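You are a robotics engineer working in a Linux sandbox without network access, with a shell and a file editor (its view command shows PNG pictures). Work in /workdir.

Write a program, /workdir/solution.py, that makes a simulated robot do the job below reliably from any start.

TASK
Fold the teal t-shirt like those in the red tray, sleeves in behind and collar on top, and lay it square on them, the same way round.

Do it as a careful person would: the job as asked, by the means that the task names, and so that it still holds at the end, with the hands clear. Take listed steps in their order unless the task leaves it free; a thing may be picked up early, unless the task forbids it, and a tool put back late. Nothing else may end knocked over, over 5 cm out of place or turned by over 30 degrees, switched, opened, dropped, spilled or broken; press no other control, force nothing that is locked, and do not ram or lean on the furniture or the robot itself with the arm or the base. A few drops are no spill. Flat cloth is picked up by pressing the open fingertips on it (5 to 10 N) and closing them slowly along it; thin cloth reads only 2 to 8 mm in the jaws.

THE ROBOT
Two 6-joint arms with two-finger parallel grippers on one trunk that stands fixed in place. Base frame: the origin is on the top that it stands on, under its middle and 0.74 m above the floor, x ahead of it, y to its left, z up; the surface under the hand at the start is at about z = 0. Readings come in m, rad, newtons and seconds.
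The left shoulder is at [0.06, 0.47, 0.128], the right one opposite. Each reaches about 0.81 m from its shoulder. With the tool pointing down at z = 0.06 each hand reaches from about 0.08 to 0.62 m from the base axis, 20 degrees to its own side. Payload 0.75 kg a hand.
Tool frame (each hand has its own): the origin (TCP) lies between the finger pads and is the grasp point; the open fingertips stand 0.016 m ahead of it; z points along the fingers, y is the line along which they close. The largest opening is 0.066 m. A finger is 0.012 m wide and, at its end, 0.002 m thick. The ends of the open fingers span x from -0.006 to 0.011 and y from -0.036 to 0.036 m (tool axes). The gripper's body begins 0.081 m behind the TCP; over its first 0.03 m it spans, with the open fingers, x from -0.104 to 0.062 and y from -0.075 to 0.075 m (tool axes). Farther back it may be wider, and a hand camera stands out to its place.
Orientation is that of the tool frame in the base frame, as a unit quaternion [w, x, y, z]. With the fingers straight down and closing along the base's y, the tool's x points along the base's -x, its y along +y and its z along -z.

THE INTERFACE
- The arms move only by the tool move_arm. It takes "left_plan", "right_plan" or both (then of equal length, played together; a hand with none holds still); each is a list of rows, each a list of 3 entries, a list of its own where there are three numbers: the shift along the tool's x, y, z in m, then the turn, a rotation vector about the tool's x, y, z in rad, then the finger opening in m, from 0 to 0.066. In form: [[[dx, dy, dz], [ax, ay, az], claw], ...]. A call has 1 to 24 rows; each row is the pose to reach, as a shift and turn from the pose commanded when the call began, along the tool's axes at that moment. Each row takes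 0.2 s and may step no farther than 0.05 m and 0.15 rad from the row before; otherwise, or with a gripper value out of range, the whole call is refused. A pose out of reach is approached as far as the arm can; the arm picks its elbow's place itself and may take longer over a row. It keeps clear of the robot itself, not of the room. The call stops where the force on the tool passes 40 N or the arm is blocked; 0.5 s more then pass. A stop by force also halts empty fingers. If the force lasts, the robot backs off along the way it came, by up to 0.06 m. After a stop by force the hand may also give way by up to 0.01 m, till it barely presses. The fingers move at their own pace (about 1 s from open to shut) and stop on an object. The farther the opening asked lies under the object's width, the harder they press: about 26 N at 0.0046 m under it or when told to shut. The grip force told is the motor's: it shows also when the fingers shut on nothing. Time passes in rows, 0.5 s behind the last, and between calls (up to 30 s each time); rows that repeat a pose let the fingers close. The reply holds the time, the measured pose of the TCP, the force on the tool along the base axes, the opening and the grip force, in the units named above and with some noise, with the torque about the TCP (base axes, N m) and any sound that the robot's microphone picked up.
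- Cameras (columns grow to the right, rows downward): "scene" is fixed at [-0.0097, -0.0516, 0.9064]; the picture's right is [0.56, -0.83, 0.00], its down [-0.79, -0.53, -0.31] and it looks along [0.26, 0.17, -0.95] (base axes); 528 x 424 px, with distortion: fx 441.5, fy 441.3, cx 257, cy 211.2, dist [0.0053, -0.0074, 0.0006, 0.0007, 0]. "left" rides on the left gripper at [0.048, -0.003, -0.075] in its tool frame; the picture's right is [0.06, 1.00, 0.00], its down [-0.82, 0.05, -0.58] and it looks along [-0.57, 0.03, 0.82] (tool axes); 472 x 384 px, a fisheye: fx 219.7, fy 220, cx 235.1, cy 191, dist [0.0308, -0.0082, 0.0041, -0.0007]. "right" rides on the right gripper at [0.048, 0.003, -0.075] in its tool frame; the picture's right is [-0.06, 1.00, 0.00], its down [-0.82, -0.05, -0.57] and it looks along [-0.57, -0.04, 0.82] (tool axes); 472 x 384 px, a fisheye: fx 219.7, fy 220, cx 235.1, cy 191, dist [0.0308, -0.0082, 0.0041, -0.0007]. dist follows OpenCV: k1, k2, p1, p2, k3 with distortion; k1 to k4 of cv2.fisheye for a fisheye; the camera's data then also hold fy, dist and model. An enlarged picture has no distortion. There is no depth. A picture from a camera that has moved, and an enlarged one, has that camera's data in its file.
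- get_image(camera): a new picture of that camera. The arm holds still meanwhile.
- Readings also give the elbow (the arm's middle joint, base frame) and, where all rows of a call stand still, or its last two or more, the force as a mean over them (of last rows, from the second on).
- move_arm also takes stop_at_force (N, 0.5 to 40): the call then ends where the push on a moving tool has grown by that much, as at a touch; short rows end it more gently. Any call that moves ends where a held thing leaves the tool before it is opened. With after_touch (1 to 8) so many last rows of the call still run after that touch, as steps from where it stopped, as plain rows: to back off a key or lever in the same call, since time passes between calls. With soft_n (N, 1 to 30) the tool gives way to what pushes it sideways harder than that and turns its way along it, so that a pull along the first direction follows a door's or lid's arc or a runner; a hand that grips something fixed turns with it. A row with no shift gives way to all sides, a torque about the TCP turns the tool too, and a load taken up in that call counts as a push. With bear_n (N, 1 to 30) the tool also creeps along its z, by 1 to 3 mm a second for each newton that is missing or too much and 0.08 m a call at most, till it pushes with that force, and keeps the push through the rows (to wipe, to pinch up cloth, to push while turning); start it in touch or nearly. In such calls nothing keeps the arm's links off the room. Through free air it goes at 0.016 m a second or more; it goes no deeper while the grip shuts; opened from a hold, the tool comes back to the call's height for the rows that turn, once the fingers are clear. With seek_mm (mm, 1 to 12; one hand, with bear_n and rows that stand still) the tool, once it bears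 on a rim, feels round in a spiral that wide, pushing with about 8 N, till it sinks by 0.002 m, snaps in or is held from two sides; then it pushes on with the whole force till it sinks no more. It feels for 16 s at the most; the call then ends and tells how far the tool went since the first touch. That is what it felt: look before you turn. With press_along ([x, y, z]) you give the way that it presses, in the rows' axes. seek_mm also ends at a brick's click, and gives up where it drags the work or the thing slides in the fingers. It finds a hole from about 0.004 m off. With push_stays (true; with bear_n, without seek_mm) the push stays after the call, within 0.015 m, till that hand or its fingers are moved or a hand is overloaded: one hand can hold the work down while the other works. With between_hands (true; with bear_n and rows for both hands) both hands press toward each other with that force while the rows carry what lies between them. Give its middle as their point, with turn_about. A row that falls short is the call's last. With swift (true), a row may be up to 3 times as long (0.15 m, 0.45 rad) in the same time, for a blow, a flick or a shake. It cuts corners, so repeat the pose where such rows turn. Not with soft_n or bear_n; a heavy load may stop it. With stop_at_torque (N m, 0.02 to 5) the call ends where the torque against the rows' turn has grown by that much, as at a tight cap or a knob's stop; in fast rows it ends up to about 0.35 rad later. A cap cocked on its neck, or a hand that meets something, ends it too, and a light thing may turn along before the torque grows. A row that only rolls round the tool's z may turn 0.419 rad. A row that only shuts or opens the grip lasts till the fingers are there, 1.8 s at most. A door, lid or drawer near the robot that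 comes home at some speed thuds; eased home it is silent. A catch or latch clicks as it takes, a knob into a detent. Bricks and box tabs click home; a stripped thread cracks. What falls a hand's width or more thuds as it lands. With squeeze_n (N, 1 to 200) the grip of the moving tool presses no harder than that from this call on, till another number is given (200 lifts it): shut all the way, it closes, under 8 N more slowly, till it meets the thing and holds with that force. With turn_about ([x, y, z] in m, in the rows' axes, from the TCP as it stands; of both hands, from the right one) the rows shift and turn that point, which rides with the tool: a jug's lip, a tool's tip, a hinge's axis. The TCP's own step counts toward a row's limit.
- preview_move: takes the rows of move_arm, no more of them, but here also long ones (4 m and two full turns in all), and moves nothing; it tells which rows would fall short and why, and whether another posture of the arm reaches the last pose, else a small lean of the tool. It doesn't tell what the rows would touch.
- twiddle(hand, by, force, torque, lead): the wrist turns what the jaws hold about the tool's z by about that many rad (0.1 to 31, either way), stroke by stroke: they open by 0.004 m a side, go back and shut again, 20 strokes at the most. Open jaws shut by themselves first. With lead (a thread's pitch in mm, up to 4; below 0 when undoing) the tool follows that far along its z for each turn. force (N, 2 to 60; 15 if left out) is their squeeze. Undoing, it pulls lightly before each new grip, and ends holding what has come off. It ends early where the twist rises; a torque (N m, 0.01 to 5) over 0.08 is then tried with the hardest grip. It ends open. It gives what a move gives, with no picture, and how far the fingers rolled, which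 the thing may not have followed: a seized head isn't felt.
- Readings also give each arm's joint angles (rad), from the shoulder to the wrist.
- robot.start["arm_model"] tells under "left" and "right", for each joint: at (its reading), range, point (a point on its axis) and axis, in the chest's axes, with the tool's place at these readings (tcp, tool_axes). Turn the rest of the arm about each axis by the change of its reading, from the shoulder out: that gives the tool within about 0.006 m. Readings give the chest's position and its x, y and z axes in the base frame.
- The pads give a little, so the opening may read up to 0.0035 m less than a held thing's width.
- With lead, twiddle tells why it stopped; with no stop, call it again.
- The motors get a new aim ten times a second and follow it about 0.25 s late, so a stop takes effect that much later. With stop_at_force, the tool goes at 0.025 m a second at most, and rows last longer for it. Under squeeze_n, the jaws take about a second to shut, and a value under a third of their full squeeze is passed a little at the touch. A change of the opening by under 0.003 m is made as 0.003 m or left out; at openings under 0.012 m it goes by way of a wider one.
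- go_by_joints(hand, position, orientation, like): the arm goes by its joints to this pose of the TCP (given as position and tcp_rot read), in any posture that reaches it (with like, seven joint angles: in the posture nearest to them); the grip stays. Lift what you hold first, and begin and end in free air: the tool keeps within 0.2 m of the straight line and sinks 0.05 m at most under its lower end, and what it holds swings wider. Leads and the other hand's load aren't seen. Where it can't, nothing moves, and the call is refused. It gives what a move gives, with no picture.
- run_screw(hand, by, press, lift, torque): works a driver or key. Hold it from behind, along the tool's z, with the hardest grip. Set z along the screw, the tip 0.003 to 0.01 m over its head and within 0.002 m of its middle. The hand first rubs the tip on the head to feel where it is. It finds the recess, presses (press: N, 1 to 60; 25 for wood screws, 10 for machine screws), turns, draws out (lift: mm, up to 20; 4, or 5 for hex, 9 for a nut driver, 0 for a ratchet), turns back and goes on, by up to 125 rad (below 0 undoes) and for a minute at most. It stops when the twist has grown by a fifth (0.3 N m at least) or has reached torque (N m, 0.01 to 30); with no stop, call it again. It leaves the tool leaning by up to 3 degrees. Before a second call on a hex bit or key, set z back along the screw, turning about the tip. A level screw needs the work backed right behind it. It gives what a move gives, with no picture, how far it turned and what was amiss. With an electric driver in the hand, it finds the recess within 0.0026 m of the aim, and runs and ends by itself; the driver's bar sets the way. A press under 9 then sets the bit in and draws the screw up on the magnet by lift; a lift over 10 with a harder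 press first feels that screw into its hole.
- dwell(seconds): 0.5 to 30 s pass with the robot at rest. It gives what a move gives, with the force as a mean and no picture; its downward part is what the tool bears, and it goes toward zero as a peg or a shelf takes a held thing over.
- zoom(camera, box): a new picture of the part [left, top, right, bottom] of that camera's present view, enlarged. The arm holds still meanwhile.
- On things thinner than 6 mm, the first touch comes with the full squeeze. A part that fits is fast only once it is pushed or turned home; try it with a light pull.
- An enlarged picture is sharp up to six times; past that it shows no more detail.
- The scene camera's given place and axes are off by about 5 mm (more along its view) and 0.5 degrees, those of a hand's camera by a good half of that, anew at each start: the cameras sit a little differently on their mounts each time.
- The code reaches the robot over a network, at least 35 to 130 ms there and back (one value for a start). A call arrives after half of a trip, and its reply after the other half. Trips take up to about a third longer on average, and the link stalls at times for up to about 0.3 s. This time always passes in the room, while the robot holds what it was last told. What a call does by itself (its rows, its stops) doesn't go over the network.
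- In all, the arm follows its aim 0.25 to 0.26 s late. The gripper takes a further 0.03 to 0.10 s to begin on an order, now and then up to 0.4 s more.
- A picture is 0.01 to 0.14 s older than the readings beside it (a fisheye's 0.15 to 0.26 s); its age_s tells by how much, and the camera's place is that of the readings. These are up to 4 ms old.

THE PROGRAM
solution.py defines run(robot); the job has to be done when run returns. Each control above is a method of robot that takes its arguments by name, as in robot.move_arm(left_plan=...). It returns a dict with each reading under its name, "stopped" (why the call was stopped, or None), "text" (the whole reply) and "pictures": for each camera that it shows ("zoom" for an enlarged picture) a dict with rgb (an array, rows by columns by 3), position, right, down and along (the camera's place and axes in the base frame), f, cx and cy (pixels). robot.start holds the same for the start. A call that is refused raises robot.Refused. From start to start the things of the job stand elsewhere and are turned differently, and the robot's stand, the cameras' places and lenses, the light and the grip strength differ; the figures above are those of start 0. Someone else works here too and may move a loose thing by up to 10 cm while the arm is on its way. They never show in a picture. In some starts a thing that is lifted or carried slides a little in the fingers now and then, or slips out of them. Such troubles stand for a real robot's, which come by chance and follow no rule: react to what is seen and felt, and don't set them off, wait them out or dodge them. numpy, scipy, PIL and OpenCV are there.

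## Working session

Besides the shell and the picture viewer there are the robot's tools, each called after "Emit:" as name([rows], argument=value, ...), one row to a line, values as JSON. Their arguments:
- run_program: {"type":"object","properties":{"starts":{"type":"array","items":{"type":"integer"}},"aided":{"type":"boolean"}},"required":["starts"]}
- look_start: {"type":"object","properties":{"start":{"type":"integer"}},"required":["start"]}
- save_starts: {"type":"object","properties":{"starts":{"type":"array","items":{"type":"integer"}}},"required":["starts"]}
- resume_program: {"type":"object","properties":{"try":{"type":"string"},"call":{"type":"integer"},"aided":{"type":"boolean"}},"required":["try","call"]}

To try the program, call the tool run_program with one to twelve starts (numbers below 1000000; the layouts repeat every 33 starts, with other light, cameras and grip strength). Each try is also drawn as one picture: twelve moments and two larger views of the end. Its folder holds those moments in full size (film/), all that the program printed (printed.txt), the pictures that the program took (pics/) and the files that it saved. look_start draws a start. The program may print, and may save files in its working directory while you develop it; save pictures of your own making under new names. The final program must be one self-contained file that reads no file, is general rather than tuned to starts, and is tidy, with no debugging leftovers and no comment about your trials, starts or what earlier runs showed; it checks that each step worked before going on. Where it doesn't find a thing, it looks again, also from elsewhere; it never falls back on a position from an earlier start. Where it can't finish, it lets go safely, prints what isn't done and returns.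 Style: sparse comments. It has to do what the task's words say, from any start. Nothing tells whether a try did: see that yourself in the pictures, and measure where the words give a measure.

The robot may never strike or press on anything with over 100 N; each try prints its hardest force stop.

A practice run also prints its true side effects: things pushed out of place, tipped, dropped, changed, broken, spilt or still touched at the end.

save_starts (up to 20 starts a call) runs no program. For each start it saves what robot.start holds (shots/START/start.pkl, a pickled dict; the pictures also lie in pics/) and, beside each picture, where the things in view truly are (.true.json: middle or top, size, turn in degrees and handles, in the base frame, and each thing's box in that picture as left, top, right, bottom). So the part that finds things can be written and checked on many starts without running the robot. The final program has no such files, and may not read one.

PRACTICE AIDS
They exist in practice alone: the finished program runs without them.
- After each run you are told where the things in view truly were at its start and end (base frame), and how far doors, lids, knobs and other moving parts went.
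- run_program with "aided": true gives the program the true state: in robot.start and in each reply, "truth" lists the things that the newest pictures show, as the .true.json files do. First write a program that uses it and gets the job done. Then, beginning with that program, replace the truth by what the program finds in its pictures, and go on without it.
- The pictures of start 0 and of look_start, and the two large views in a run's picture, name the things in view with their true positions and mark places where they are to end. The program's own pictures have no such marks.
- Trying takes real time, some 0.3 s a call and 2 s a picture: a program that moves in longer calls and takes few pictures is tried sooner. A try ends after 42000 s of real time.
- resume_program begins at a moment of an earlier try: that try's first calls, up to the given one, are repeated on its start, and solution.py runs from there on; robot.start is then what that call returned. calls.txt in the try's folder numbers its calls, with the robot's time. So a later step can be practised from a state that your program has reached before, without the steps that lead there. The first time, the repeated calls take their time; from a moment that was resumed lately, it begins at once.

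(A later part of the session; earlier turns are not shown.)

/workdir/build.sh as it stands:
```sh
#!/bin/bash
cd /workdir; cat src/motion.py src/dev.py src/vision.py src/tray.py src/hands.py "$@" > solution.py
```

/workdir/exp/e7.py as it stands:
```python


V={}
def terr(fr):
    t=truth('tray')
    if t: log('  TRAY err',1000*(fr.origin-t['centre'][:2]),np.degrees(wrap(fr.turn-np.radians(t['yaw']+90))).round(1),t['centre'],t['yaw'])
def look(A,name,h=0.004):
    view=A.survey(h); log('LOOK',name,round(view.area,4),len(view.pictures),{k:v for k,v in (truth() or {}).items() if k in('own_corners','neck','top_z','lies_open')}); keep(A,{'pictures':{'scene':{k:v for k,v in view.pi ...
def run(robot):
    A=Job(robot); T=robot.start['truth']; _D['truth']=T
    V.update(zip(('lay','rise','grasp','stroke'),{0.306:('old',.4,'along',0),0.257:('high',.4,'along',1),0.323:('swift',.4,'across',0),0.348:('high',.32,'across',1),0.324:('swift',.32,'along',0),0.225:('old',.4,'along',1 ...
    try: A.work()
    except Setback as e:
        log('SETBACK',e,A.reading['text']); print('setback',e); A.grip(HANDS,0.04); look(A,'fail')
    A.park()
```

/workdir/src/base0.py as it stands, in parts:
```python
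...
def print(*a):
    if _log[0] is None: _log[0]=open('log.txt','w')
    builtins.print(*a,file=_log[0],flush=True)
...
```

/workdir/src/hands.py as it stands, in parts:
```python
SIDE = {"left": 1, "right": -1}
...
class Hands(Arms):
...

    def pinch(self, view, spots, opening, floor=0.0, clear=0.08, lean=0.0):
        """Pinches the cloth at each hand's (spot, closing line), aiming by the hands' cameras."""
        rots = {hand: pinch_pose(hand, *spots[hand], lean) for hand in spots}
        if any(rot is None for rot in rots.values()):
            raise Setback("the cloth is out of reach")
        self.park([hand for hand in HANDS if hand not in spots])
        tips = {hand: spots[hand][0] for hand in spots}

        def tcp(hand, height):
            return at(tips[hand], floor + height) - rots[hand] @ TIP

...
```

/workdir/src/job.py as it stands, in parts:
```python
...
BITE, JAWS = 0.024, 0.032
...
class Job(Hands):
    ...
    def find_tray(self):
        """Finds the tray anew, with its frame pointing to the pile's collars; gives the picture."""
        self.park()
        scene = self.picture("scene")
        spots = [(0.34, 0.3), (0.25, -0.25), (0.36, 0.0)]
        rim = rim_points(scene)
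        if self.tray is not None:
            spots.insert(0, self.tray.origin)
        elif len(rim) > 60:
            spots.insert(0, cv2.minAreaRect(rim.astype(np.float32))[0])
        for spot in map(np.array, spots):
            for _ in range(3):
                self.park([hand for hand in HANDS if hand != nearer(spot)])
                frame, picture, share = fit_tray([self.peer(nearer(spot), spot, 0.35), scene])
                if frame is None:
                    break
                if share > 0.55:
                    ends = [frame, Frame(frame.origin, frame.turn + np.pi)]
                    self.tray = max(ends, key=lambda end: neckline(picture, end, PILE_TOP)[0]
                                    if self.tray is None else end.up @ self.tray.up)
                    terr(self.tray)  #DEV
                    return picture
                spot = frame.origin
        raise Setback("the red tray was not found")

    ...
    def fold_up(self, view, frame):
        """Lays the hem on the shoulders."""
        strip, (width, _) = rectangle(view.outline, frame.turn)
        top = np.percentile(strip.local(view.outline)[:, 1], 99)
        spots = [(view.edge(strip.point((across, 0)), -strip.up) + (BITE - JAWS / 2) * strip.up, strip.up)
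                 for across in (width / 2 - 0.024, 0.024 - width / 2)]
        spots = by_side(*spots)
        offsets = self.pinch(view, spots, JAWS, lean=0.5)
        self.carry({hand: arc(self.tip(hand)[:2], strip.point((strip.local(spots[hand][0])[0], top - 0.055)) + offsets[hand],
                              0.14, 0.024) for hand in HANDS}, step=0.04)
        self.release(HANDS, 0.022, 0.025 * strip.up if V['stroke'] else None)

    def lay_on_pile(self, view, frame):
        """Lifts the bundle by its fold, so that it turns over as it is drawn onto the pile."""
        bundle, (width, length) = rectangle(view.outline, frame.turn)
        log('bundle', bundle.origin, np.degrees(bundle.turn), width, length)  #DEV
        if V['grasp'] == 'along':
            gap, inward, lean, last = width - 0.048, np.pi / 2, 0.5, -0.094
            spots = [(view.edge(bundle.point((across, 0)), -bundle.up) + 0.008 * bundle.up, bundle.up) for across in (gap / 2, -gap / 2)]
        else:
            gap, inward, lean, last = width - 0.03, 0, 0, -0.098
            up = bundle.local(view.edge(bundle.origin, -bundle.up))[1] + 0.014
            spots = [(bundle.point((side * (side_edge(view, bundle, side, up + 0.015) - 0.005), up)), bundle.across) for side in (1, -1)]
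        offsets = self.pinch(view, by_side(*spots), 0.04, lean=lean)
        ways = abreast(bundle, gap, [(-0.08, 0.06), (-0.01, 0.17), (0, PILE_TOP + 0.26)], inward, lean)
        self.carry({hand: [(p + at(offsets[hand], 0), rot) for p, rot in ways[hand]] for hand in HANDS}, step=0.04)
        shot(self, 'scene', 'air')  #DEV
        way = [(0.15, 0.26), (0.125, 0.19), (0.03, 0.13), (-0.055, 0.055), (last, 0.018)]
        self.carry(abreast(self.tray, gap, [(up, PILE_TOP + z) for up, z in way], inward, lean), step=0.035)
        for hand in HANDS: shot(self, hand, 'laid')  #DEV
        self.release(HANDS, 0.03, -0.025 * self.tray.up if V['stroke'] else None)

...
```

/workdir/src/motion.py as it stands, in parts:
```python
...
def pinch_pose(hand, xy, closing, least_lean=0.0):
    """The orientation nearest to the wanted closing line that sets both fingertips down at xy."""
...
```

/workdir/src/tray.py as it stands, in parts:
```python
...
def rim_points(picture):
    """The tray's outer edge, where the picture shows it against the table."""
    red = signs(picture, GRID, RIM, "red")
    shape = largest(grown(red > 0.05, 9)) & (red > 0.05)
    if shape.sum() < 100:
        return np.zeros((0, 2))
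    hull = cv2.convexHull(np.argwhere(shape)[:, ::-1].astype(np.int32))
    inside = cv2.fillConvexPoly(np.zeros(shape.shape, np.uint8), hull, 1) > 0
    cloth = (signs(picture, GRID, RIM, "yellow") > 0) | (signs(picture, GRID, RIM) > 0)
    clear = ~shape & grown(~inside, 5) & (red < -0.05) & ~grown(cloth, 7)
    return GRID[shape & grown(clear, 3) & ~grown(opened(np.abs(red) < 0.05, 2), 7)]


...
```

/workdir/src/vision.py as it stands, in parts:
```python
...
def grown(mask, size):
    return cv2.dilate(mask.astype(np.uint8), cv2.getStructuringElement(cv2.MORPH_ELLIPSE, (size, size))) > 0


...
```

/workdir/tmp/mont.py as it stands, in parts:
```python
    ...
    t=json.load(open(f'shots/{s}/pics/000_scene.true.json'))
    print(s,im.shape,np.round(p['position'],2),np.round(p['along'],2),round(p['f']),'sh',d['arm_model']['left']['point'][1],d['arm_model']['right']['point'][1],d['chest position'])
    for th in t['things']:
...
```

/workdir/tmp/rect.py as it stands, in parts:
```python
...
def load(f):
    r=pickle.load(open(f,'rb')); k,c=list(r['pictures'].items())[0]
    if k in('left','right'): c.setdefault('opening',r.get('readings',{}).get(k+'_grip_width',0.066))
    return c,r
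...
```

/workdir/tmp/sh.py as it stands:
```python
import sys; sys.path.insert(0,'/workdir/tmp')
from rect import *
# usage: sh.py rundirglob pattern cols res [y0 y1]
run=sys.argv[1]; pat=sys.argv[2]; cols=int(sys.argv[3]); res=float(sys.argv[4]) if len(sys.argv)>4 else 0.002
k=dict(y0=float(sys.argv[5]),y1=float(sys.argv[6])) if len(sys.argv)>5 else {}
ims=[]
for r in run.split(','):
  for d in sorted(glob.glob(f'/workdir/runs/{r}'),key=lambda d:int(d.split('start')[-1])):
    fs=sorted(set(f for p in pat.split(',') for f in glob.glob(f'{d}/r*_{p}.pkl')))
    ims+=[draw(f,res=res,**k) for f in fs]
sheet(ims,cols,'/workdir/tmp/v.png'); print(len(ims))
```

```bash
cd /workdir && python3 - <<'E'
s=open('src/tray.py').read()
s=s.replace("~grown(cloth, 7)","~grown(cloth, 3)")
open('src/tray.py','w').write(s)
s=open('src/job.py').read()
s=s.replace("spot, 0.35), scene])","spot, 0.37), scene])").replace("if share > 0.55:","if share > (0.55 if self.tray is None else 0.4):")
s=s.replace("offsets = self.pinch(view, spots, JAWS, lean=0.5)","offsets = self.pinch(view, spots, JAWS, lean=0.48, list_=np.clip(2 * strip.origin[1], -0.22, 0.22))")
s=s.replace("width - 0.048, np.pi / 2, 0.5, -0.094","width - 0.048, np.pi / 2, 0.55, -0.094")
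s=s.replace("list_=","skew=")
open('src/job.py','w').write(s)
s=open('src/hands.py').read()
s=s.replace("clear=0.08, lean=0.0):","clear=0.08, lean=0.0, skew=0.0):").replace("pinch_pose(hand, *spots[hand], lean)","pinch_pose(hand, *spots[hand], lean - SIDE[hand] * skew)")
open('src/hands.py','w').write(s)
import pickle,numpy as np
s=pickle.load(open('/workdir/shots/0/start.pkl','rb')); print(np.round(s['arm_model']['right']['range'],2).tolist())
E
./build.sh src/job.py exp/e7.py; python3 tmp/fake.py 4 15 28; grep "mv" /tmp/fk/4/log.txt | cut -c1-150 | sed -n '1,200p' | awk 'NR>36 && NR<75'
```

```text
[[-3.05, 3.05], [-1.82, 1.22], [0.0, 0.0], [0.03, 3.11], [-3.05, 3.05], [-1.83, 2.2], [-3.05, 3.05]]
4 ok 169 short: [] 0
15 ok 199 short: [] 0
28 ok 181 short: [] 0
  mv54 t=73.8 w=4 n=1  | r [0.405, -0.385, 0.007] e[0, 0, 0] r0 F[0, 0, 0] g32.0/0
  mv55 t=76.6 w=4 n=1  | r [0.405, -0.385, 0.007] e[0, 0, 0] r0 F[0, 0, 0] g4.0/0
  mv57 t=79.19999999999999 w=4 n=10  | r [0.418, -0.163, 0.03] e[0, 0, 0] r0 F[0, 0, 0] g4.0/0
  mv58 t=81.99999999999999 w=4 n=1  | r [0.418, -0.163, 0.03] e[0, 0, 0] r0 F[0, 0, 0] g20.0/0
  mv59 t=84.79999999999998 w=4 n=11  | r [0.25, -0.52, 0.2] e[0, 0, 0] r0 F[0, 0, 0] g20.0/0
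  mv61 t=88.19999999999999 w=4 n=14  | l [0.121, -0.08, 0.049] e[0, 0, 0] r0 F[-1, 1, 0] g32.0/0 | r [0.121, -0.244, 0.05] e[0, 0, 0] r0 F[0, 0, 0] g3
  mv64 t=89.39999999999999 w=4 n=3  | l [0.12, -0.074, 0.01] e[0, 0, 0] r0 F[-1, 1, 0] g32.0/0 | r [0.118, -0.248, 0.011] e[0, 0, 0] r0 F[0, 0, 0] g32
  mv65 t=90.19999999999999 w=4 n=1  | l [0.12, -0.074, 0.006] e[0, 0, 0] r0 F[-1, 1, 0] g32.0/0 | r [0.118, -0.248, 0.007] e[0, 0, 0] r0 F[0, 0, 0] g3
  mv66 t=92.99999999999999 w=4 n=1  | l [0.12, -0.074, 0.006] e[0, 0, 0] r0 F[-1, 1, 0] g4.0/0 | r [0.118, -0.248, 0.007] e[0, 0, 0] r0 F[0, 0, 0] g4.
  mv69 t=96.19999999999999 w=4 n=13  | l [0.49, -0.073, 0.038] e[0, 0, 0] r0 F[-1, 1, 0] g4.0/0 | r [0.488, -0.248, 0.04] e[0, 0, 0] r0 F[0, 0, 0] g4.
  mv70 t=98.99999999999999 w=4 n=1  | l [0.49, -0.073, 0.038] e[0, 0, 0] r0 F[-1, 1, 0] g22.0/0 | r [0.488, -0.248, 0.04] e[0, 0, 0] r0 F[0, 0, 0] g22
  mv71 t=102.79999999999998 w=4 n=16  | l [0.25, 0.48, 0.2] e[0, 0, 0] r0 F[-1, 1, 0] g22.0/0 | r [0.25, -0.52, 0.2] e[0, 0, 0] r0 F[0, 0, 0] g22.0/0
  mv74 t=104.79999999999998 w=5 n=7  | l [0.353, 0.249, 0.37] e[0, 0, 0] r0 F[-1, 1, 0] g66.0/0
  mv76 t=106.99999999999999 w=5 n=8  | l [0.256, 0.127, 0.096] e[0, 0, 0] r0 F[-1, 1, 0] g36.0/0
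  mv78 t=108.19999999999999 w=5 n=3  | l [0.256, 0.127, 0.017] e[0, 0, 0] r0 F[-1, 1, 0] g36.0/0
  mv79 t=110.99999999999999 w=5 n=1  | l [0.256, 0.127, 0.017] e[0, 0, 0] r0 F[-1, 1, 0] g4.0/0
  mv80 t=112.59999999999998 w=5 n=5  | l [0.178, 0.066, 0.022] e[0, 0, 0] r0 F[-1, 1, 0] g4.0/0
  mv81 t=115.39999999999998 w=5 n=1  | l [0.178, 0.066, 0.022] e[0, 0, 0] r0 F[-1, 1, 0] g18.0/0
  mv82 t=118.79999999999998 w=5 n=14  | l [0.25, 0.48, 0.2] e[0, 0, 0] r0 F[-1, 1, 0] g18.0/0
  mv84 t=120.99999999999999 w=6 n=8  | l [0.29, 0.187, 0.37] e[0, 0, 0] r0 F[-1, 1, 0] g66.0/0
  mv86 t=123.19999999999999 w=6 n=8  | l [0.25, 0.48, 0.2] e[0, 0, 0] r0 F[-1, 1, 0] g66.0/0
  mv88 t=126.39999999999999 w=6 n=13  | l [0.315, -0.066, 0.062] e[0, 0, 0] r0 F[-1, 1, 0] g40.0/0 | r [0.318, -0.262, 0.062] e[0, 0, 0] r0 F[0, 0, 0]
  mv91 t=127.8 w=6 n=4  | l [0.311, -0.062, 0.011] e[0, 0, 0] r0 F[-1, 1, 0] g40.0/0 | r [0.315, -0.265, 0.011] e[0, 0, 0] r0 F[0, 0, 0] g40.0/0
  mv92 t=128.6 w=6 n=1  | l [0.311, -0.062, 0.007] e[0, 0, 0] r0 F[-1, 1, 0] g40.0/0 | r [0.315, -0.265, 0.007] e[0, 0, 0] r0 F[0, 0, 0] g40.0/0
  mv93 t=131.4 w=6 n=1  | l [0.311, -0.062, 0.007] e[0, 0, 0] r0 F[-1, 1, 0] g4.0/0 | r [0.315, -0.265, 0.007] e[0, 0, 0] r0 F[0, 0, 0] g4.0/0
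  mv96 t=133.8 w=7 n=9  | l [0.412, -0.059, 0.318] e[0, 0, 0] r0 F[-1, 1, 0] g4.0/0 | r [0.419, -0.259, 0.322] e[0, 0, 0] r0 F[0, 0, 0] g4.0/0
  mv98 t=138.8 w=7 n=22  | l [0.424, 0.242, 0.08] e[0, 0, 0] r0 F[-1, 1, 0] g4.0/0 | r [0.42, 0.054, 0.08] e[0, 0, 0] r0 F[0, 0, 0] g4.0/0
  mv101 t=141.60000000000002 w=7 n=1  | l [0.424, 0.242, 0.08] e[0, 0, 0] r0 F[-1, 1, 0] g30.0/0 | r [0.42, 0.054, 0.08] e[0, 0, 0] r0 F[0, 0, 0] g30.
  mv102 t=145.00000000000003 w=7 n=14  | l [0.25, 0.48, 0.2] e[0, 0, 0] r0 F[-1, 1, 0] g30.0/0 | r [0.25, -0.52, 0.2] e[0, 0, 0] r0 F[0, 0, 0] g30.0/0
  mv104 t=147.20000000000002 w=7 n=8  | l [0.291, 0.188, 0.37] e[0, 0, 0] r0 F[-1, 1, 0] g66.0/0
  mv106 t=149.4 w=8 n=8  | l [0.25, 0.48, 0.2] e[0, 0, 0] r0 F[-1, 1, 0] g66.0/0
  mv108 t=151.8 w=8 n=9  | l [0.214, 0.126, 0.37] e[0, 0, 0] r0 F[-1, 1, 0] g66.0/0
  mv110 t=153.8 w=9 n=7  | l [0.174, 0.069, 0.096] e[0, 0, 0] r0 F[-1, 1, 0] g36.0/0
  mv112 t=155.0 w=9 n=3  | l [0.174, 0.069, 0.017] e[0, 0, 0] r0 F[-1, 1, 0] g36.0/0
  mv113 t=157.8 w=9 n=1  | l [0.174, 0.069, 0.017] e[0, 0, 0] r0 F[-1, 1, 0] g4.0/0
  mv114 t=159.4 w=9 n=5  | l [0.255, 0.126, 0.022] e[0, 0, 0] r0 F[-1, 1, 0] g4.0/0
  mv115 t=162.20000000000002 w=9 n=1  | l [0.255, 0.126, 0.022] e[0, 0, 0] r0 F[-1, 1, 0] g18.0/0
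  mv116 t=165.4 w=9 n=13  | l [0.25, 0.48, 0.2] e[0, 0, 0] r0 F[-1, 1, 0] g18.0/0
```

Emit:
run_program(starts=[17,9,4,29,28,15], aided=true)

```text
start 17: the program ran to its end; ended at 173 s after 124 calls; force stops 0; side effects: pile tray was pushed out of place; picture: runs/013_start17/film.png
truly, at the start (base frame, m): teal t-shirt middle [0.306, -0.056, 0.032], its own corners (two of the hem, then the upper outer ends) [[0.377, -0.02, 0.001], [0.314, -0.056, 0.001], [0.222, 0.015, 0.001], [0.387, -0.105, 0.001]], the middle of its top edge [0.22, -0.068, 0.005], 20% lying open; folded yellow t-shirt middle [0.318, 0.303, 0.035], turned 87.0 degrees; folded white t-shirt middle [0.32, 0.303, 0.014], turned 85.0 degrees; red linen tray middle [0.321, 0.3, 0.007], turned 86.0 degrees
truly, at the end (base frame, m): teal t-shirt middle [0.414, -0.109, 0.013], its own corners (two of the hem, then the upper outer ends) [[0.471, -0.228, 0.002], [0.488, 0.02, 0.002], [0.402, -0.105, 0.011], [0.434, -0.116, 0.019]], the middle of its top edge [0.533, -0.101, 0.002], 31% lying open; folded yellow t-shirt middle [0.313, 0.191, 0.035], turned 95.0 degrees; folded white t-shirt middle [0.313, 0.185, 0.014], turned 92.0 degrees; red linen tray middle [0.316, 0.188, 0.007], turned 93.0 degrees
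setback the fingers shut on nothing

start 9: the program ran to its end; ended at 120 s after 84 calls; force stops 1, the hardest at 45 N; side effects: none; picture: runs/013_start9/film.png
truly, at the start (base frame, m): teal t-shirt middle [0.257, -0.011, 0.032], its own corners (two of the hem, then the upper outer ends) [[0.336, -0.006, 0.001], [0.264, -0.015, 0.001], [0.206, 0.086, 0.001], [0.313, -0.087, 0.001]], the middle of its top edge [0.173, 0.01, 0.005], 20% lying open; folded yellow t-shirt middle [0.355, 0.313, 0.035], turned 94.0 degrees; folded white t-shirt middle [0.355, 0.308, 0.014], turned 91.0 degrees; red linen tray middle [0.358, 0.31, 0.007], turned 93.0 degrees
truly, at the end (base frame, m): teal t-shirt middle [0.402, -0.084, 0.014], its own corners (two of the hem, then the upper outer ends) [[0.261, -0.054, 0.006], [0.488, -0.008, 0.038], [0.417, -0.041, 0.016], [0.42, -0.113, 0.009]], the middle of its top edge [0.541, -0.077, -0.004], 34% lying open; folded yellow t-shirt middle [0.355, 0.313, 0.035], turned 94.0 degrees; folded white t-shirt middle [0.355, 0.308, 0.014], turned 91.0 degrees; red linen tray middle [0.358, 0.31, 0.007], turned 93.0 degrees
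setback the cloth slipped

start 4: the program ran to its end; ended at 153 s after 105 calls; force stops 0; side effects: pile tray was pushed out of place; picture: runs/013_start4/film.png
truly, at the start (base frame, m): teal t-shirt middle [0.323, -0.081, 0.032], its own corners (two of the hem, then the upper outer ends) [[0.397, -0.051, 0.001], [0.331, -0.082, 0.001], [0.245, -0.003, 0.001], [0.4, -0.136, 0.001]], the middle of its top edge [0.236, -0.086, 0.005], 20% lying open; folded yellow t-shirt middle [0.39, 0.221, 0.035], turned 94.0 degrees; folded white t-shirt middle [0.39, 0.216, 0.014], turned 91.0 degrees; red linen tray middle [0.393, 0.218, 0.007], turned 93.0 degrees
truly, at the end (base frame, m): teal t-shirt middle [0.419, -0.15, 0.012], its own corners (two of the hem, then the upper outer ends) [[0.528, -0.235, 0.014], [0.499, -0.031, 0.002], [0.428, -0.071, 0.021], [0.426, -0.178, 0.007]], the middle of its top edge [0.534, -0.136, 0.002], 32% lying open; folded yellow t-shirt middle [0.32, 0.158, 0.035], turned 89.0 degrees; folded white t-shirt middle [0.321, 0.156, 0.014], turned 87.0 degrees; red linen tray middle [0.322, 0.155, 0.007], turned 88.0 degrees
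setback the fingers shut on nothing

start 29: the program ran to its end; ended at 205 s after 152 calls; force stops 0; side effects: pile tray was pushed out of place; picture: runs/013_start29/film.png
truly, at the start (base frame, m): teal t-shirt middle [0.348, -0.016, 0.032], its own corners (two of the hem, then the upper outer ends) [[0.419, 0.02, 0.001], [0.356, -0.016, 0.001], [0.263, 0.055, 0.001], [0.429, -0.064, 0.001]], the middle of its top edge [0.262, -0.029, 0.005], 21% lying open; folded yellow t-shirt middle [0.375, 0.36, 0.035], turned 98.0 degrees; folded white t-shirt middle [0.375, 0.352, 0.014], turned 96.0 degrees; red linen tray middle [0.378, 0.358, 0.007], turned 97.0 degrees
truly, at the end (base frame, m): teal t-shirt middle [0.325, 0.185, 0.046], its own corners (two of the hem, then the upper outer ends) [[0.331, 0.057, 0.005], [0.284, 0.286, 0.007], [0.259, 0.24, 0.056], [0.277, 0.089, 0.044]], the middle of its top edge [0.188, 0.173, 0.025], 45% lying open; red linen tray middle [0.313, 0.193, 0.007], turned 96.0 degrees
setback the red tray was not found

start 28: the program ran to its end; ended at 236 s after 178 calls; force stops 0; side effects: none; picture: runs/013_start28/film.png
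truly, at the start (base frame, m): teal t-shirt middle [0.324, 0.049, 0.032], its own corners (two of the hem, then the upper outer ends) [[0.398, 0.077, 0.001], [0.331, 0.048, 0.001], [0.248, 0.129, 0.001], [0.399, -0.008, 0.001]], the middle of its top edge [0.237, 0.046, 0.005], 21% lying open; folded yellow t-shirt middle [0.425, 0.376, 0.035], turned 67.0 degrees; folded white t-shirt middle [0.427, 0.367, 0.014], turned 65.0 degrees; red linen tray middle [0.426, 0.372, 0.007], turned 66.0 degrees
truly, at the end (base frame, m): teal t-shirt middle [0.452, 0.355, 0.059], its own corners (two of the hem, then the upper outer ends) [[0.337, 0.269, 0.019], [0.426, 0.451, 0.048], [0.459, 0.376, 0.059], [0.406, 0.353, 0.05]], the middle of its top edge [0.347, 0.425, 0.047], 32% lying open; folded yellow t-shirt middle [0.427, 0.368, 0.035], turned 68.0 degrees; folded white t-shirt middle [0.426, 0.363, 0.014], turned 66.0 degrees; red linen tray middle [0.422, 0.368, 0.007], turned 68.0 degrees
setback the red tray was not found

start 15: the program ran to its end; ended at 51 s after 35 calls; force stops 0; side effects: pile tray was pushed out of place; picture: runs/013_start15/film.png
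truly, at the start (base frame, m): teal t-shirt middle [0.225, 0.056, 0.032], its own corners (two of the hem, then the upper outer ends) [[0.146, 0.062, 0.001], [0.219, 0.06, 0.001], [0.261, -0.049, 0.001], [0.182, 0.14, 0.001]], the middle of its top edge [0.305, 0.022, 0.005], 21% lying open; folded yellow t-shirt middle [0.185, -0.22, 0.035], turned -78.0 degrees; folded white t-shirt middle [0.184, -0.21, 0.014], turned -80.0 degrees; red linen tray middle [0.182, -0.217, 0.007], turned -79.0 degrees
truly, at the end (base frame, m): teal t-shirt middle [0.377, 0.104, 0.017], its own corners (two of the hem, then the upper outer ends) [[0.226, 0.215, 0.002], [0.266, 0.05, 0.002], [0.481, -0.028, 0.02], [0.46, 0.205, 0.028]], the middle of its top edge [0.355, 0.091, 0.003], 35% lying open; folded yellow t-shirt middle [0.325, -0.292, 0.035], turned -92.0 degrees; folded white t-shirt middle [0.324, -0.291, 0.014], turned -95.0 degrees; red linen tray middle [0.322, -0.289, 0.007], turned -94.0 degrees
setback no hem
```

```bash
cd /workdir; rm -f tmp/v.png; python3 tmp/sh.py '013_start17,013_start9,013_start4' 'V[sfb]*' 8 0.0028; for n in 17 9 4; do echo == $n; grep -v "  mv\|pic\| tray\|^[a-z]*_\|^chest" runs/013_start$n/log.txt | cut -c1-200; done
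```

```text
25
== 17
{'lay': 'old', 'rise': 0.4, 'grasp': 'along', 'stroke': 0}
  TRAY err [-1.624 -0.172] -0.1 [0.321, 0.3, 0.007] 86.0
LOOK heap 0.0276 1 {'top_z': 0.111, 'own_corners': [[0.377, -0.02, 0.001], [0.314, -0.056, 0.001], [0.222, 0.015, 0.001], [0.387, -0.105, 0.001]], 'lies_open': 0.2, 'neck': [0.22, -0.068, 0.005]}
  aim left [0.227 0.006] [-0.002  0.008] 0.97
  aim right [ 0.388 -0.1  ] [0.002 0.002] 0.96
LOOK s1 0.0917 1 {'top_z': 0.04, 'own_corners': [[0.205, -0.278, 0.003], [0.213, 0.025, 0.002], [0.462, 0.108, 0.02], [0.446, -0.314, 0.016]], 'lies_open': 0.62, 'neck': [0.351, -0.101, 0.006]}
hem 0.9513956
  aim left [0.217 0.033] [-0.002  0.002] 0.98
  aim right [ 0.212 -0.274] [-0.002  0.   ] 0.95
LOOK s2 0.1432 1 {'top_z': 0.028, 'own_corners': [[0.112, -0.252, 0.009], [0.125, 0.046, 0.002], [0.446, 0.134, 0.01], [0.435, -0.29, 0.004]], 'lies_open': 0.96, 'neck': [0.54, -0.099, 0.0]}
hem 0.89738655
  edges 1 [0.148 0.15  0.157 0.226 0.192]
  aim left [0.409 0.118] [-0.002  0.   ] 0.98
LOOK f1_0 0.1121 1 {'top_z': 0.033, 'own_corners': [[0.114, -0.252, 0.009], [0.161, 0.048, 0.004], [0.414, -0.107, 0.023], [0.435, -0.29, 0.004]], 'lies_open': 0.76, 'neck': [0.538, -0.094, 0.002]}
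  edges 1 [0.119 0.122 0.089 0.092 0.094]
  aim left [0.218 0.015] [-0.002  0.004] 0.98
LOOK f1_1 0.1127 1 {'top_z': 0.032, 'own_corners': [[0.113, -0.251, 0.006], [0.165, 0.045, 0.004], [0.408, -0.102, 0.022], [0.435, -0.29, 0.004]], 'lies_open': 0.76, 'neck': [0.538, -0.094, 0.002]}
  edges 1 [0.113 0.114 0.095 0.094 0.094]
  edges -1 [0.157 0.157 0.16  0.209 0.179]
  aim right [ 0.406 -0.301] [ 0.    -0.002] 0.96
LOOK f-1_0 0.0848 1 {'top_z': 0.045, 'own_corners': [[0.152, -0.245, 0.012], [0.165, 0.045, 0.004], [0.407, -0.101, 0.012], [0.44, -0.113, 0.024]], 'lies_open': 0.58, 'neck': [0.538, -0.1, 0.002]}
  edges -1 [0.127 0.107 0.094 0.093 0.099]
  aim right [ 0.141 -0.217] [ 0.002 -0.002] 0.96
LOOK f-1_1 0.0848 1 {'top_z': 0.045, 'own_corners': [[0.147, -0.23, 0.007], [0.165, 0.045, 0.004], [0.406, -0.101, 0.012], [0.439, -0.113, 0.024]], 'lies_open': 0.58, 'neck': [0.538, -0.1, 0.002]}
  edges -1 [0.122 0.109 0.095 0.093 0.099]
  aim right [ 0.141 -0.212] [ 0.    -0.002] 0.98
LOOK f-1_2 0.0831 1 {'top_z': 0.045, 'own_corners': [[0.146, -0.213, 0.005], [0.159, 0.041, 0.006], [0.406, -0.101, 0.012], [0.439, -0.113, 0.024]], 'lies_open': 0.57, 'neck': [0.538, -0.1, 0.002]}
  aim left [ 0.135 -0.024] [0.    0.006] 0.99
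  aim right [ 0.127 -0.165] [ 0.    -0.006] 0.98
LOOK folded 0.0448 1 {'top_z': 0.044, 'own_corners': [[0.478, -0.224, 0.002], [0.489, 0.022, 0.002], [0.404, -0.104, 0.011], [0.438, -0.113, 0.019]], 'lies_open': 0.32, 'neck': [0.535, -0.098, 0.002]}
  TRAY err [-1.175  1.299] -0.1 [0.321, 0.3, 0.007] 86.0
  TRAY err [-1.049  3.741] 0.4 [0.316, 0.188, 0.007] 93.0
LOOK bundle 0.0448 1 {'top_z': 0.044, 'own_corners': [[0.478, -0.224, 0.002], [0.489, 0.022, 0.002], [0.404, -0.104, 0.011], [0.438, -0.113, 0.019]], 'lies_open': 0.32, 'neck': [0.535, -0.098, 0.002]}
bundle [ 0.427 -0.099] -1.1350441914825444 0.21409955955709808 0.20852940411150475
  aim left [ 0.334 -0.014] [0.    0.012] 0.96
  aim right [ 0.331 -0.181] [-0.006 -0.006] 0.96
SETBACK the fingers shut on nothing time_s: 167.1
left joints allow a turn about the tool's z of: [1.92, -4.189]
LOOK fail 0.0461 1 {'top_z': 0.042, 'own_corners': [[0.471, -0.228, 0.002], [0.488, 0.02, 0.002], [0.402, -0.105, 0.011], [0.434, -0.116, 0.019]], 'lies_open': 0.31, 'neck': [0.533, -0.101, 0.002]}
== 9
{'lay': 'high', 'rise': 0.4, 'grasp': 'along', 'stroke': 1}
  TRAY err [ 0.444 -1.691] 0.0 [0.358, 0.31, 0.007] 93.0
LOOK heap 0.028 1 {'top_z': 0.111, 'own_corners': [[0.336, -0.006, 0.001], [0.264, -0.015, 0.001], [0.206, 0.086, 0.001], [0.313, -0.087, 0.001]], 'lies_open': 0.2, 'neck': [0.173, 0.01, 0.005]}
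  aim left [0.222 0.08 ] [-0.016  0.006] 0.97
  aim right [ 0.331 -0.082] [-0.018  0.002] 0.95
LOOK s1 0.0966 1 {'top_z': 0.031, 'own_corners': [[0.23, -0.287, 0.002], [0.206, 0.028, 0.002], [0.482, 0.118, 0.012], [0.466, -0.299, 0.016]], 'lies_open': 0.65, 'neck': [0.367, -0.094, 0.006]}
hem 0.9104529
  aim left [0.228 0.027] [-0.018 -0.002] 0.98
  aim right [ 0.247 -0.273] [-0.026  0.004] 0.96
LOOK s2 0.136 1 {'top_z': 0.039, 'own_corners': [[0.133, -0.255, 0.008], [0.118, 0.046, 0.011], [0.414, 0.084, 0.006], [0.433, -0.298, 0.009]], 'lies_open': 0.92, 'neck': [0.545, -0.08, -0.01]}
hem 0.92565334
  edges 1 [0.149 0.157 0.157 0.188 0.168]
  aim left [0.42 0.09] [-0.014  0.   ] 0.97
LOOK f1_0 0.1094 1 {'top_z': 0.044, 'own_corners': [[0.133, -0.255, 0.008], [0.119, -0.021, 0.013], [0.419, -0.044, 0.018], [0.433, -0.298, 0.009]], 'lies_open': 0.74, 'neck': [0.543, -0.077, -0.006]}
  edges 1 [0.106 0.105 0.097 0.094 0.092]
  edges -1 [0.153 0.154 0.16  0.2   0.167]
  aim right [ 0.435 -0.282] [-0.02   0.004] 0.97
LOOK f-1_0 0.086 1 {'top_z': 0.044, 'own_corners': [[0.16, -0.25, 0.01], [0.12, -0.021, 0.013], [0.42, -0.044, 0.018], [0.424, -0.115, 0.01]], 'lies_open': 0.59, 'neck': [0.543, -0.078, -0.006]}
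  edges -1 [0.135 0.12  0.1   0.1   0.101]
  aim right [ 0.168 -0.227] [-0.032  0.002] 0.95
LOOK f-1_1 0.0847 1 {'top_z': 0.044, 'own_corners': [[0.153, -0.22, 0.005], [0.119, -0.023, 0.013], [0.42, -0.043, 0.018], [0.423, -0.115, 0.01]], 'lies_open': 0.58, 'neck': [0.543, -0.078, -0.006]}
  edges -1 [0.125 0.112 0.102 0.1   0.101]
  aim right [ 0.167 -0.217] [-0.032  0.002] 0.96
LOOK f-1_2 0.0837 1 {'top_z': 0.044, 'own_corners': [[0.151, -0.221, 0.015], [0.118, -0.028, 0.013], [0.419, -0.043, 0.018], [0.423, -0.115, 0.01]], 'lies_open': 0.58, 'neck': [0.543, -0.078, -0.006]}
  aim left [ 0.141 -0.03 ] [-0.02   0.004] 0.96
  aim right [ 0.155 -0.179] [-0.026  0.006] 0.95
   TEXT  chest position: [-0.0, -0.0002, 0.128] chest axes: [[1.0, 0.0, 0.0], [0.0, 1.0, 0.0], [0.0, 0.0, 1.0]] stops so far: 1, the hardest at 45 N stopped in row 1 (right hand): the force on the too
SETBACK the cloth slipped time_s: 114.1
left joints allow a turn about the tool's z of: [1.745, -4.189]
right joints allow a turn about the tool's z of: [4.189, -1.745]
stops so far: 1, the hardest at 45 N
LOOK fail 0.0485 1 {'top_z': 0.051, 'own_corners': [[0.261, -0.054, 0.006], [0.488, -0.008, 0.038], [0.417, -0.041, 0.016], [0.42, -0.113, 0.009]], 'lies_open': 0.34, 'neck': [0.541, -0.077, -0.004]}
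== 4
{'lay': 'swift', 'rise': 0.4, 'grasp': 'across', 'stroke': 0}
  TRAY err [1.917 2.34 ] -0.3 [0.393, 0.218, 0.007] 93.0
LOOK heap 0.0282 1 {'top_z': 0.111, 'own_corners': [[0.397, -0.051, 0.001], [0.331, -0.082, 0.001], [0.245, -0.003, 0.001], [0.4, -0.136, 0.001]], 'lies_open': 0.2, 'neck': [0.236, -0.086, 0.005]}
  aim left [ 0.253 -0.015] [-0.004  0.006] 0.97
  aim right [ 0.406 -0.138] [-0.01  0.  ] 0.95
LOOK s1 0.0954 1 {'top_z': 0.038, 'own_corners': [[0.214, -0.324, 0.01], [0.213, -0.027, 0.004], [0.474, 0.068, 0.015], [0.447, -0.371, 0.017]], 'lies_open': 0.64, 'neck': [0.356, -0.151, 0.006]}
hem 0.9347002
  aim left [ 0.222 -0.024] [0.002 0.008] 0.97
  aim right [ 0.227 -0.331] [-0.008  0.   ] 0.98
LOOK s2 0.1389 1 {'top_z': 0.028, 'own_corners': [[0.119, -0.296, 0.006], [0.112, -0.02, 0.01], [0.454, 0.028, 0.013], [0.434, -0.343, 0.015]], 'lies_open': 0.92, 'neck': [0.538, -0.137, 0.002]}
hem 0.86533546
  edges 1 [0.149 0.155 0.157 0.181 0.186]
  aim left [0.4   0.023] [0.    0.006] 0.99
LOOK f1_0 0.1102 1 {'top_z': 0.043, 'own_corners': [[0.119, -0.296, 0.006], [0.141, -0.025, 0.014], [0.434, -0.069, 0.023], [0.434, -0.342, 0.016]], 'lies_open': 0.74, 'neck': [0.537, -0.132, 0.002]}
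  edges 1 [0.103 0.131 0.101 0.083 0.093]
  aim left [ 0.213 -0.038] [0.   0.01] 0.98
LOOK f1_1 0.1087 1 {'top_z': 0.042, 'own_corners': [[0.119, -0.293, 0.006], [0.146, -0.051, 0.011], [0.433, -0.067, 0.023], [0.434, -0.342, 0.016]], 'lies_open': 0.73, 'neck': [0.537, -0.132, 0.002]}
  edges 1 [0.088 0.113 0.103 0.085 0.093]
  edges -1 [0.142 0.149 0.158 0.204 0.178]
  aim right [ 0.422 -0.345] [-0.008  0.   ] 0.96
LOOK f-1_0 0.0844 1 {'top_z': 0.042, 'own_corners': [[0.118, -0.242, 0.018], [0.146, -0.051, 0.011], [0.434, -0.067, 0.023], [0.429, -0.178, 0.007]], 'lies_open': 0.57, 'neck': [0.537, -0.134, 0.002]}
  edges -1 [0.11  0.111 0.105 0.1   0.107]
  aim left [ 0.146 -0.082] [0.    0.012] 0.98
  aim right [ 0.137 -0.237] [-0.004 -0.002] 0.94
LOOK folded 0.046 1 {'top_z': 0.055, 'own_corners': [[0.512, -0.222, 0.036], [0.513, -0.039, 0.007], [0.432, -0.066, 0.021], [0.425, -0.177, 0.007]], 'lies_open': 0.32, 'neck': [0.534, -0.136, 0.002]}
  TRAY err [1.956 2.638] -0.3 [0.393, 0.218, 0.007] 93.0
  TRAY err [ 5.133 -0.21 ] 0.4 [0.322, 0.155, 0.007] 88.0
LOOK bundle 0.046 1 {'top_z': 0.055, 'own_corners': [[0.512, -0.222, 0.036], [0.513, -0.039, 0.007], [0.432, -0.066, 0.021], [0.425, -0.177, 0.007]], 'lies_open': 0.32, 'neck': [0.534, -0.136, 0.002]}
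bundle [ 0.433 -0.146] 1.9146561090579564 0.22425859336346232 0.20440052843880294
  aim left [ 0.335 -0.047] [0.002 0.008] 0.98
  aim right [ 0.342 -0.253] [-0.008 -0.002] 0.98
SETBACK the fingers shut on nothing time_s: 148.1
left joints allow a turn about the tool's z of: [4.189, -1.745]
LOOK fail 0.0474 1 {'top_z': 0.038, 'own_corners': [[0.528, -0.235, 0.014], [0.499, -0.031, 0.002], [0.428, -0.071, 0.021], [0.426, -0.178, 0.007]], 'lies_open': 0.32, 'neck': [0.534, -0.136, 0.002]}
```

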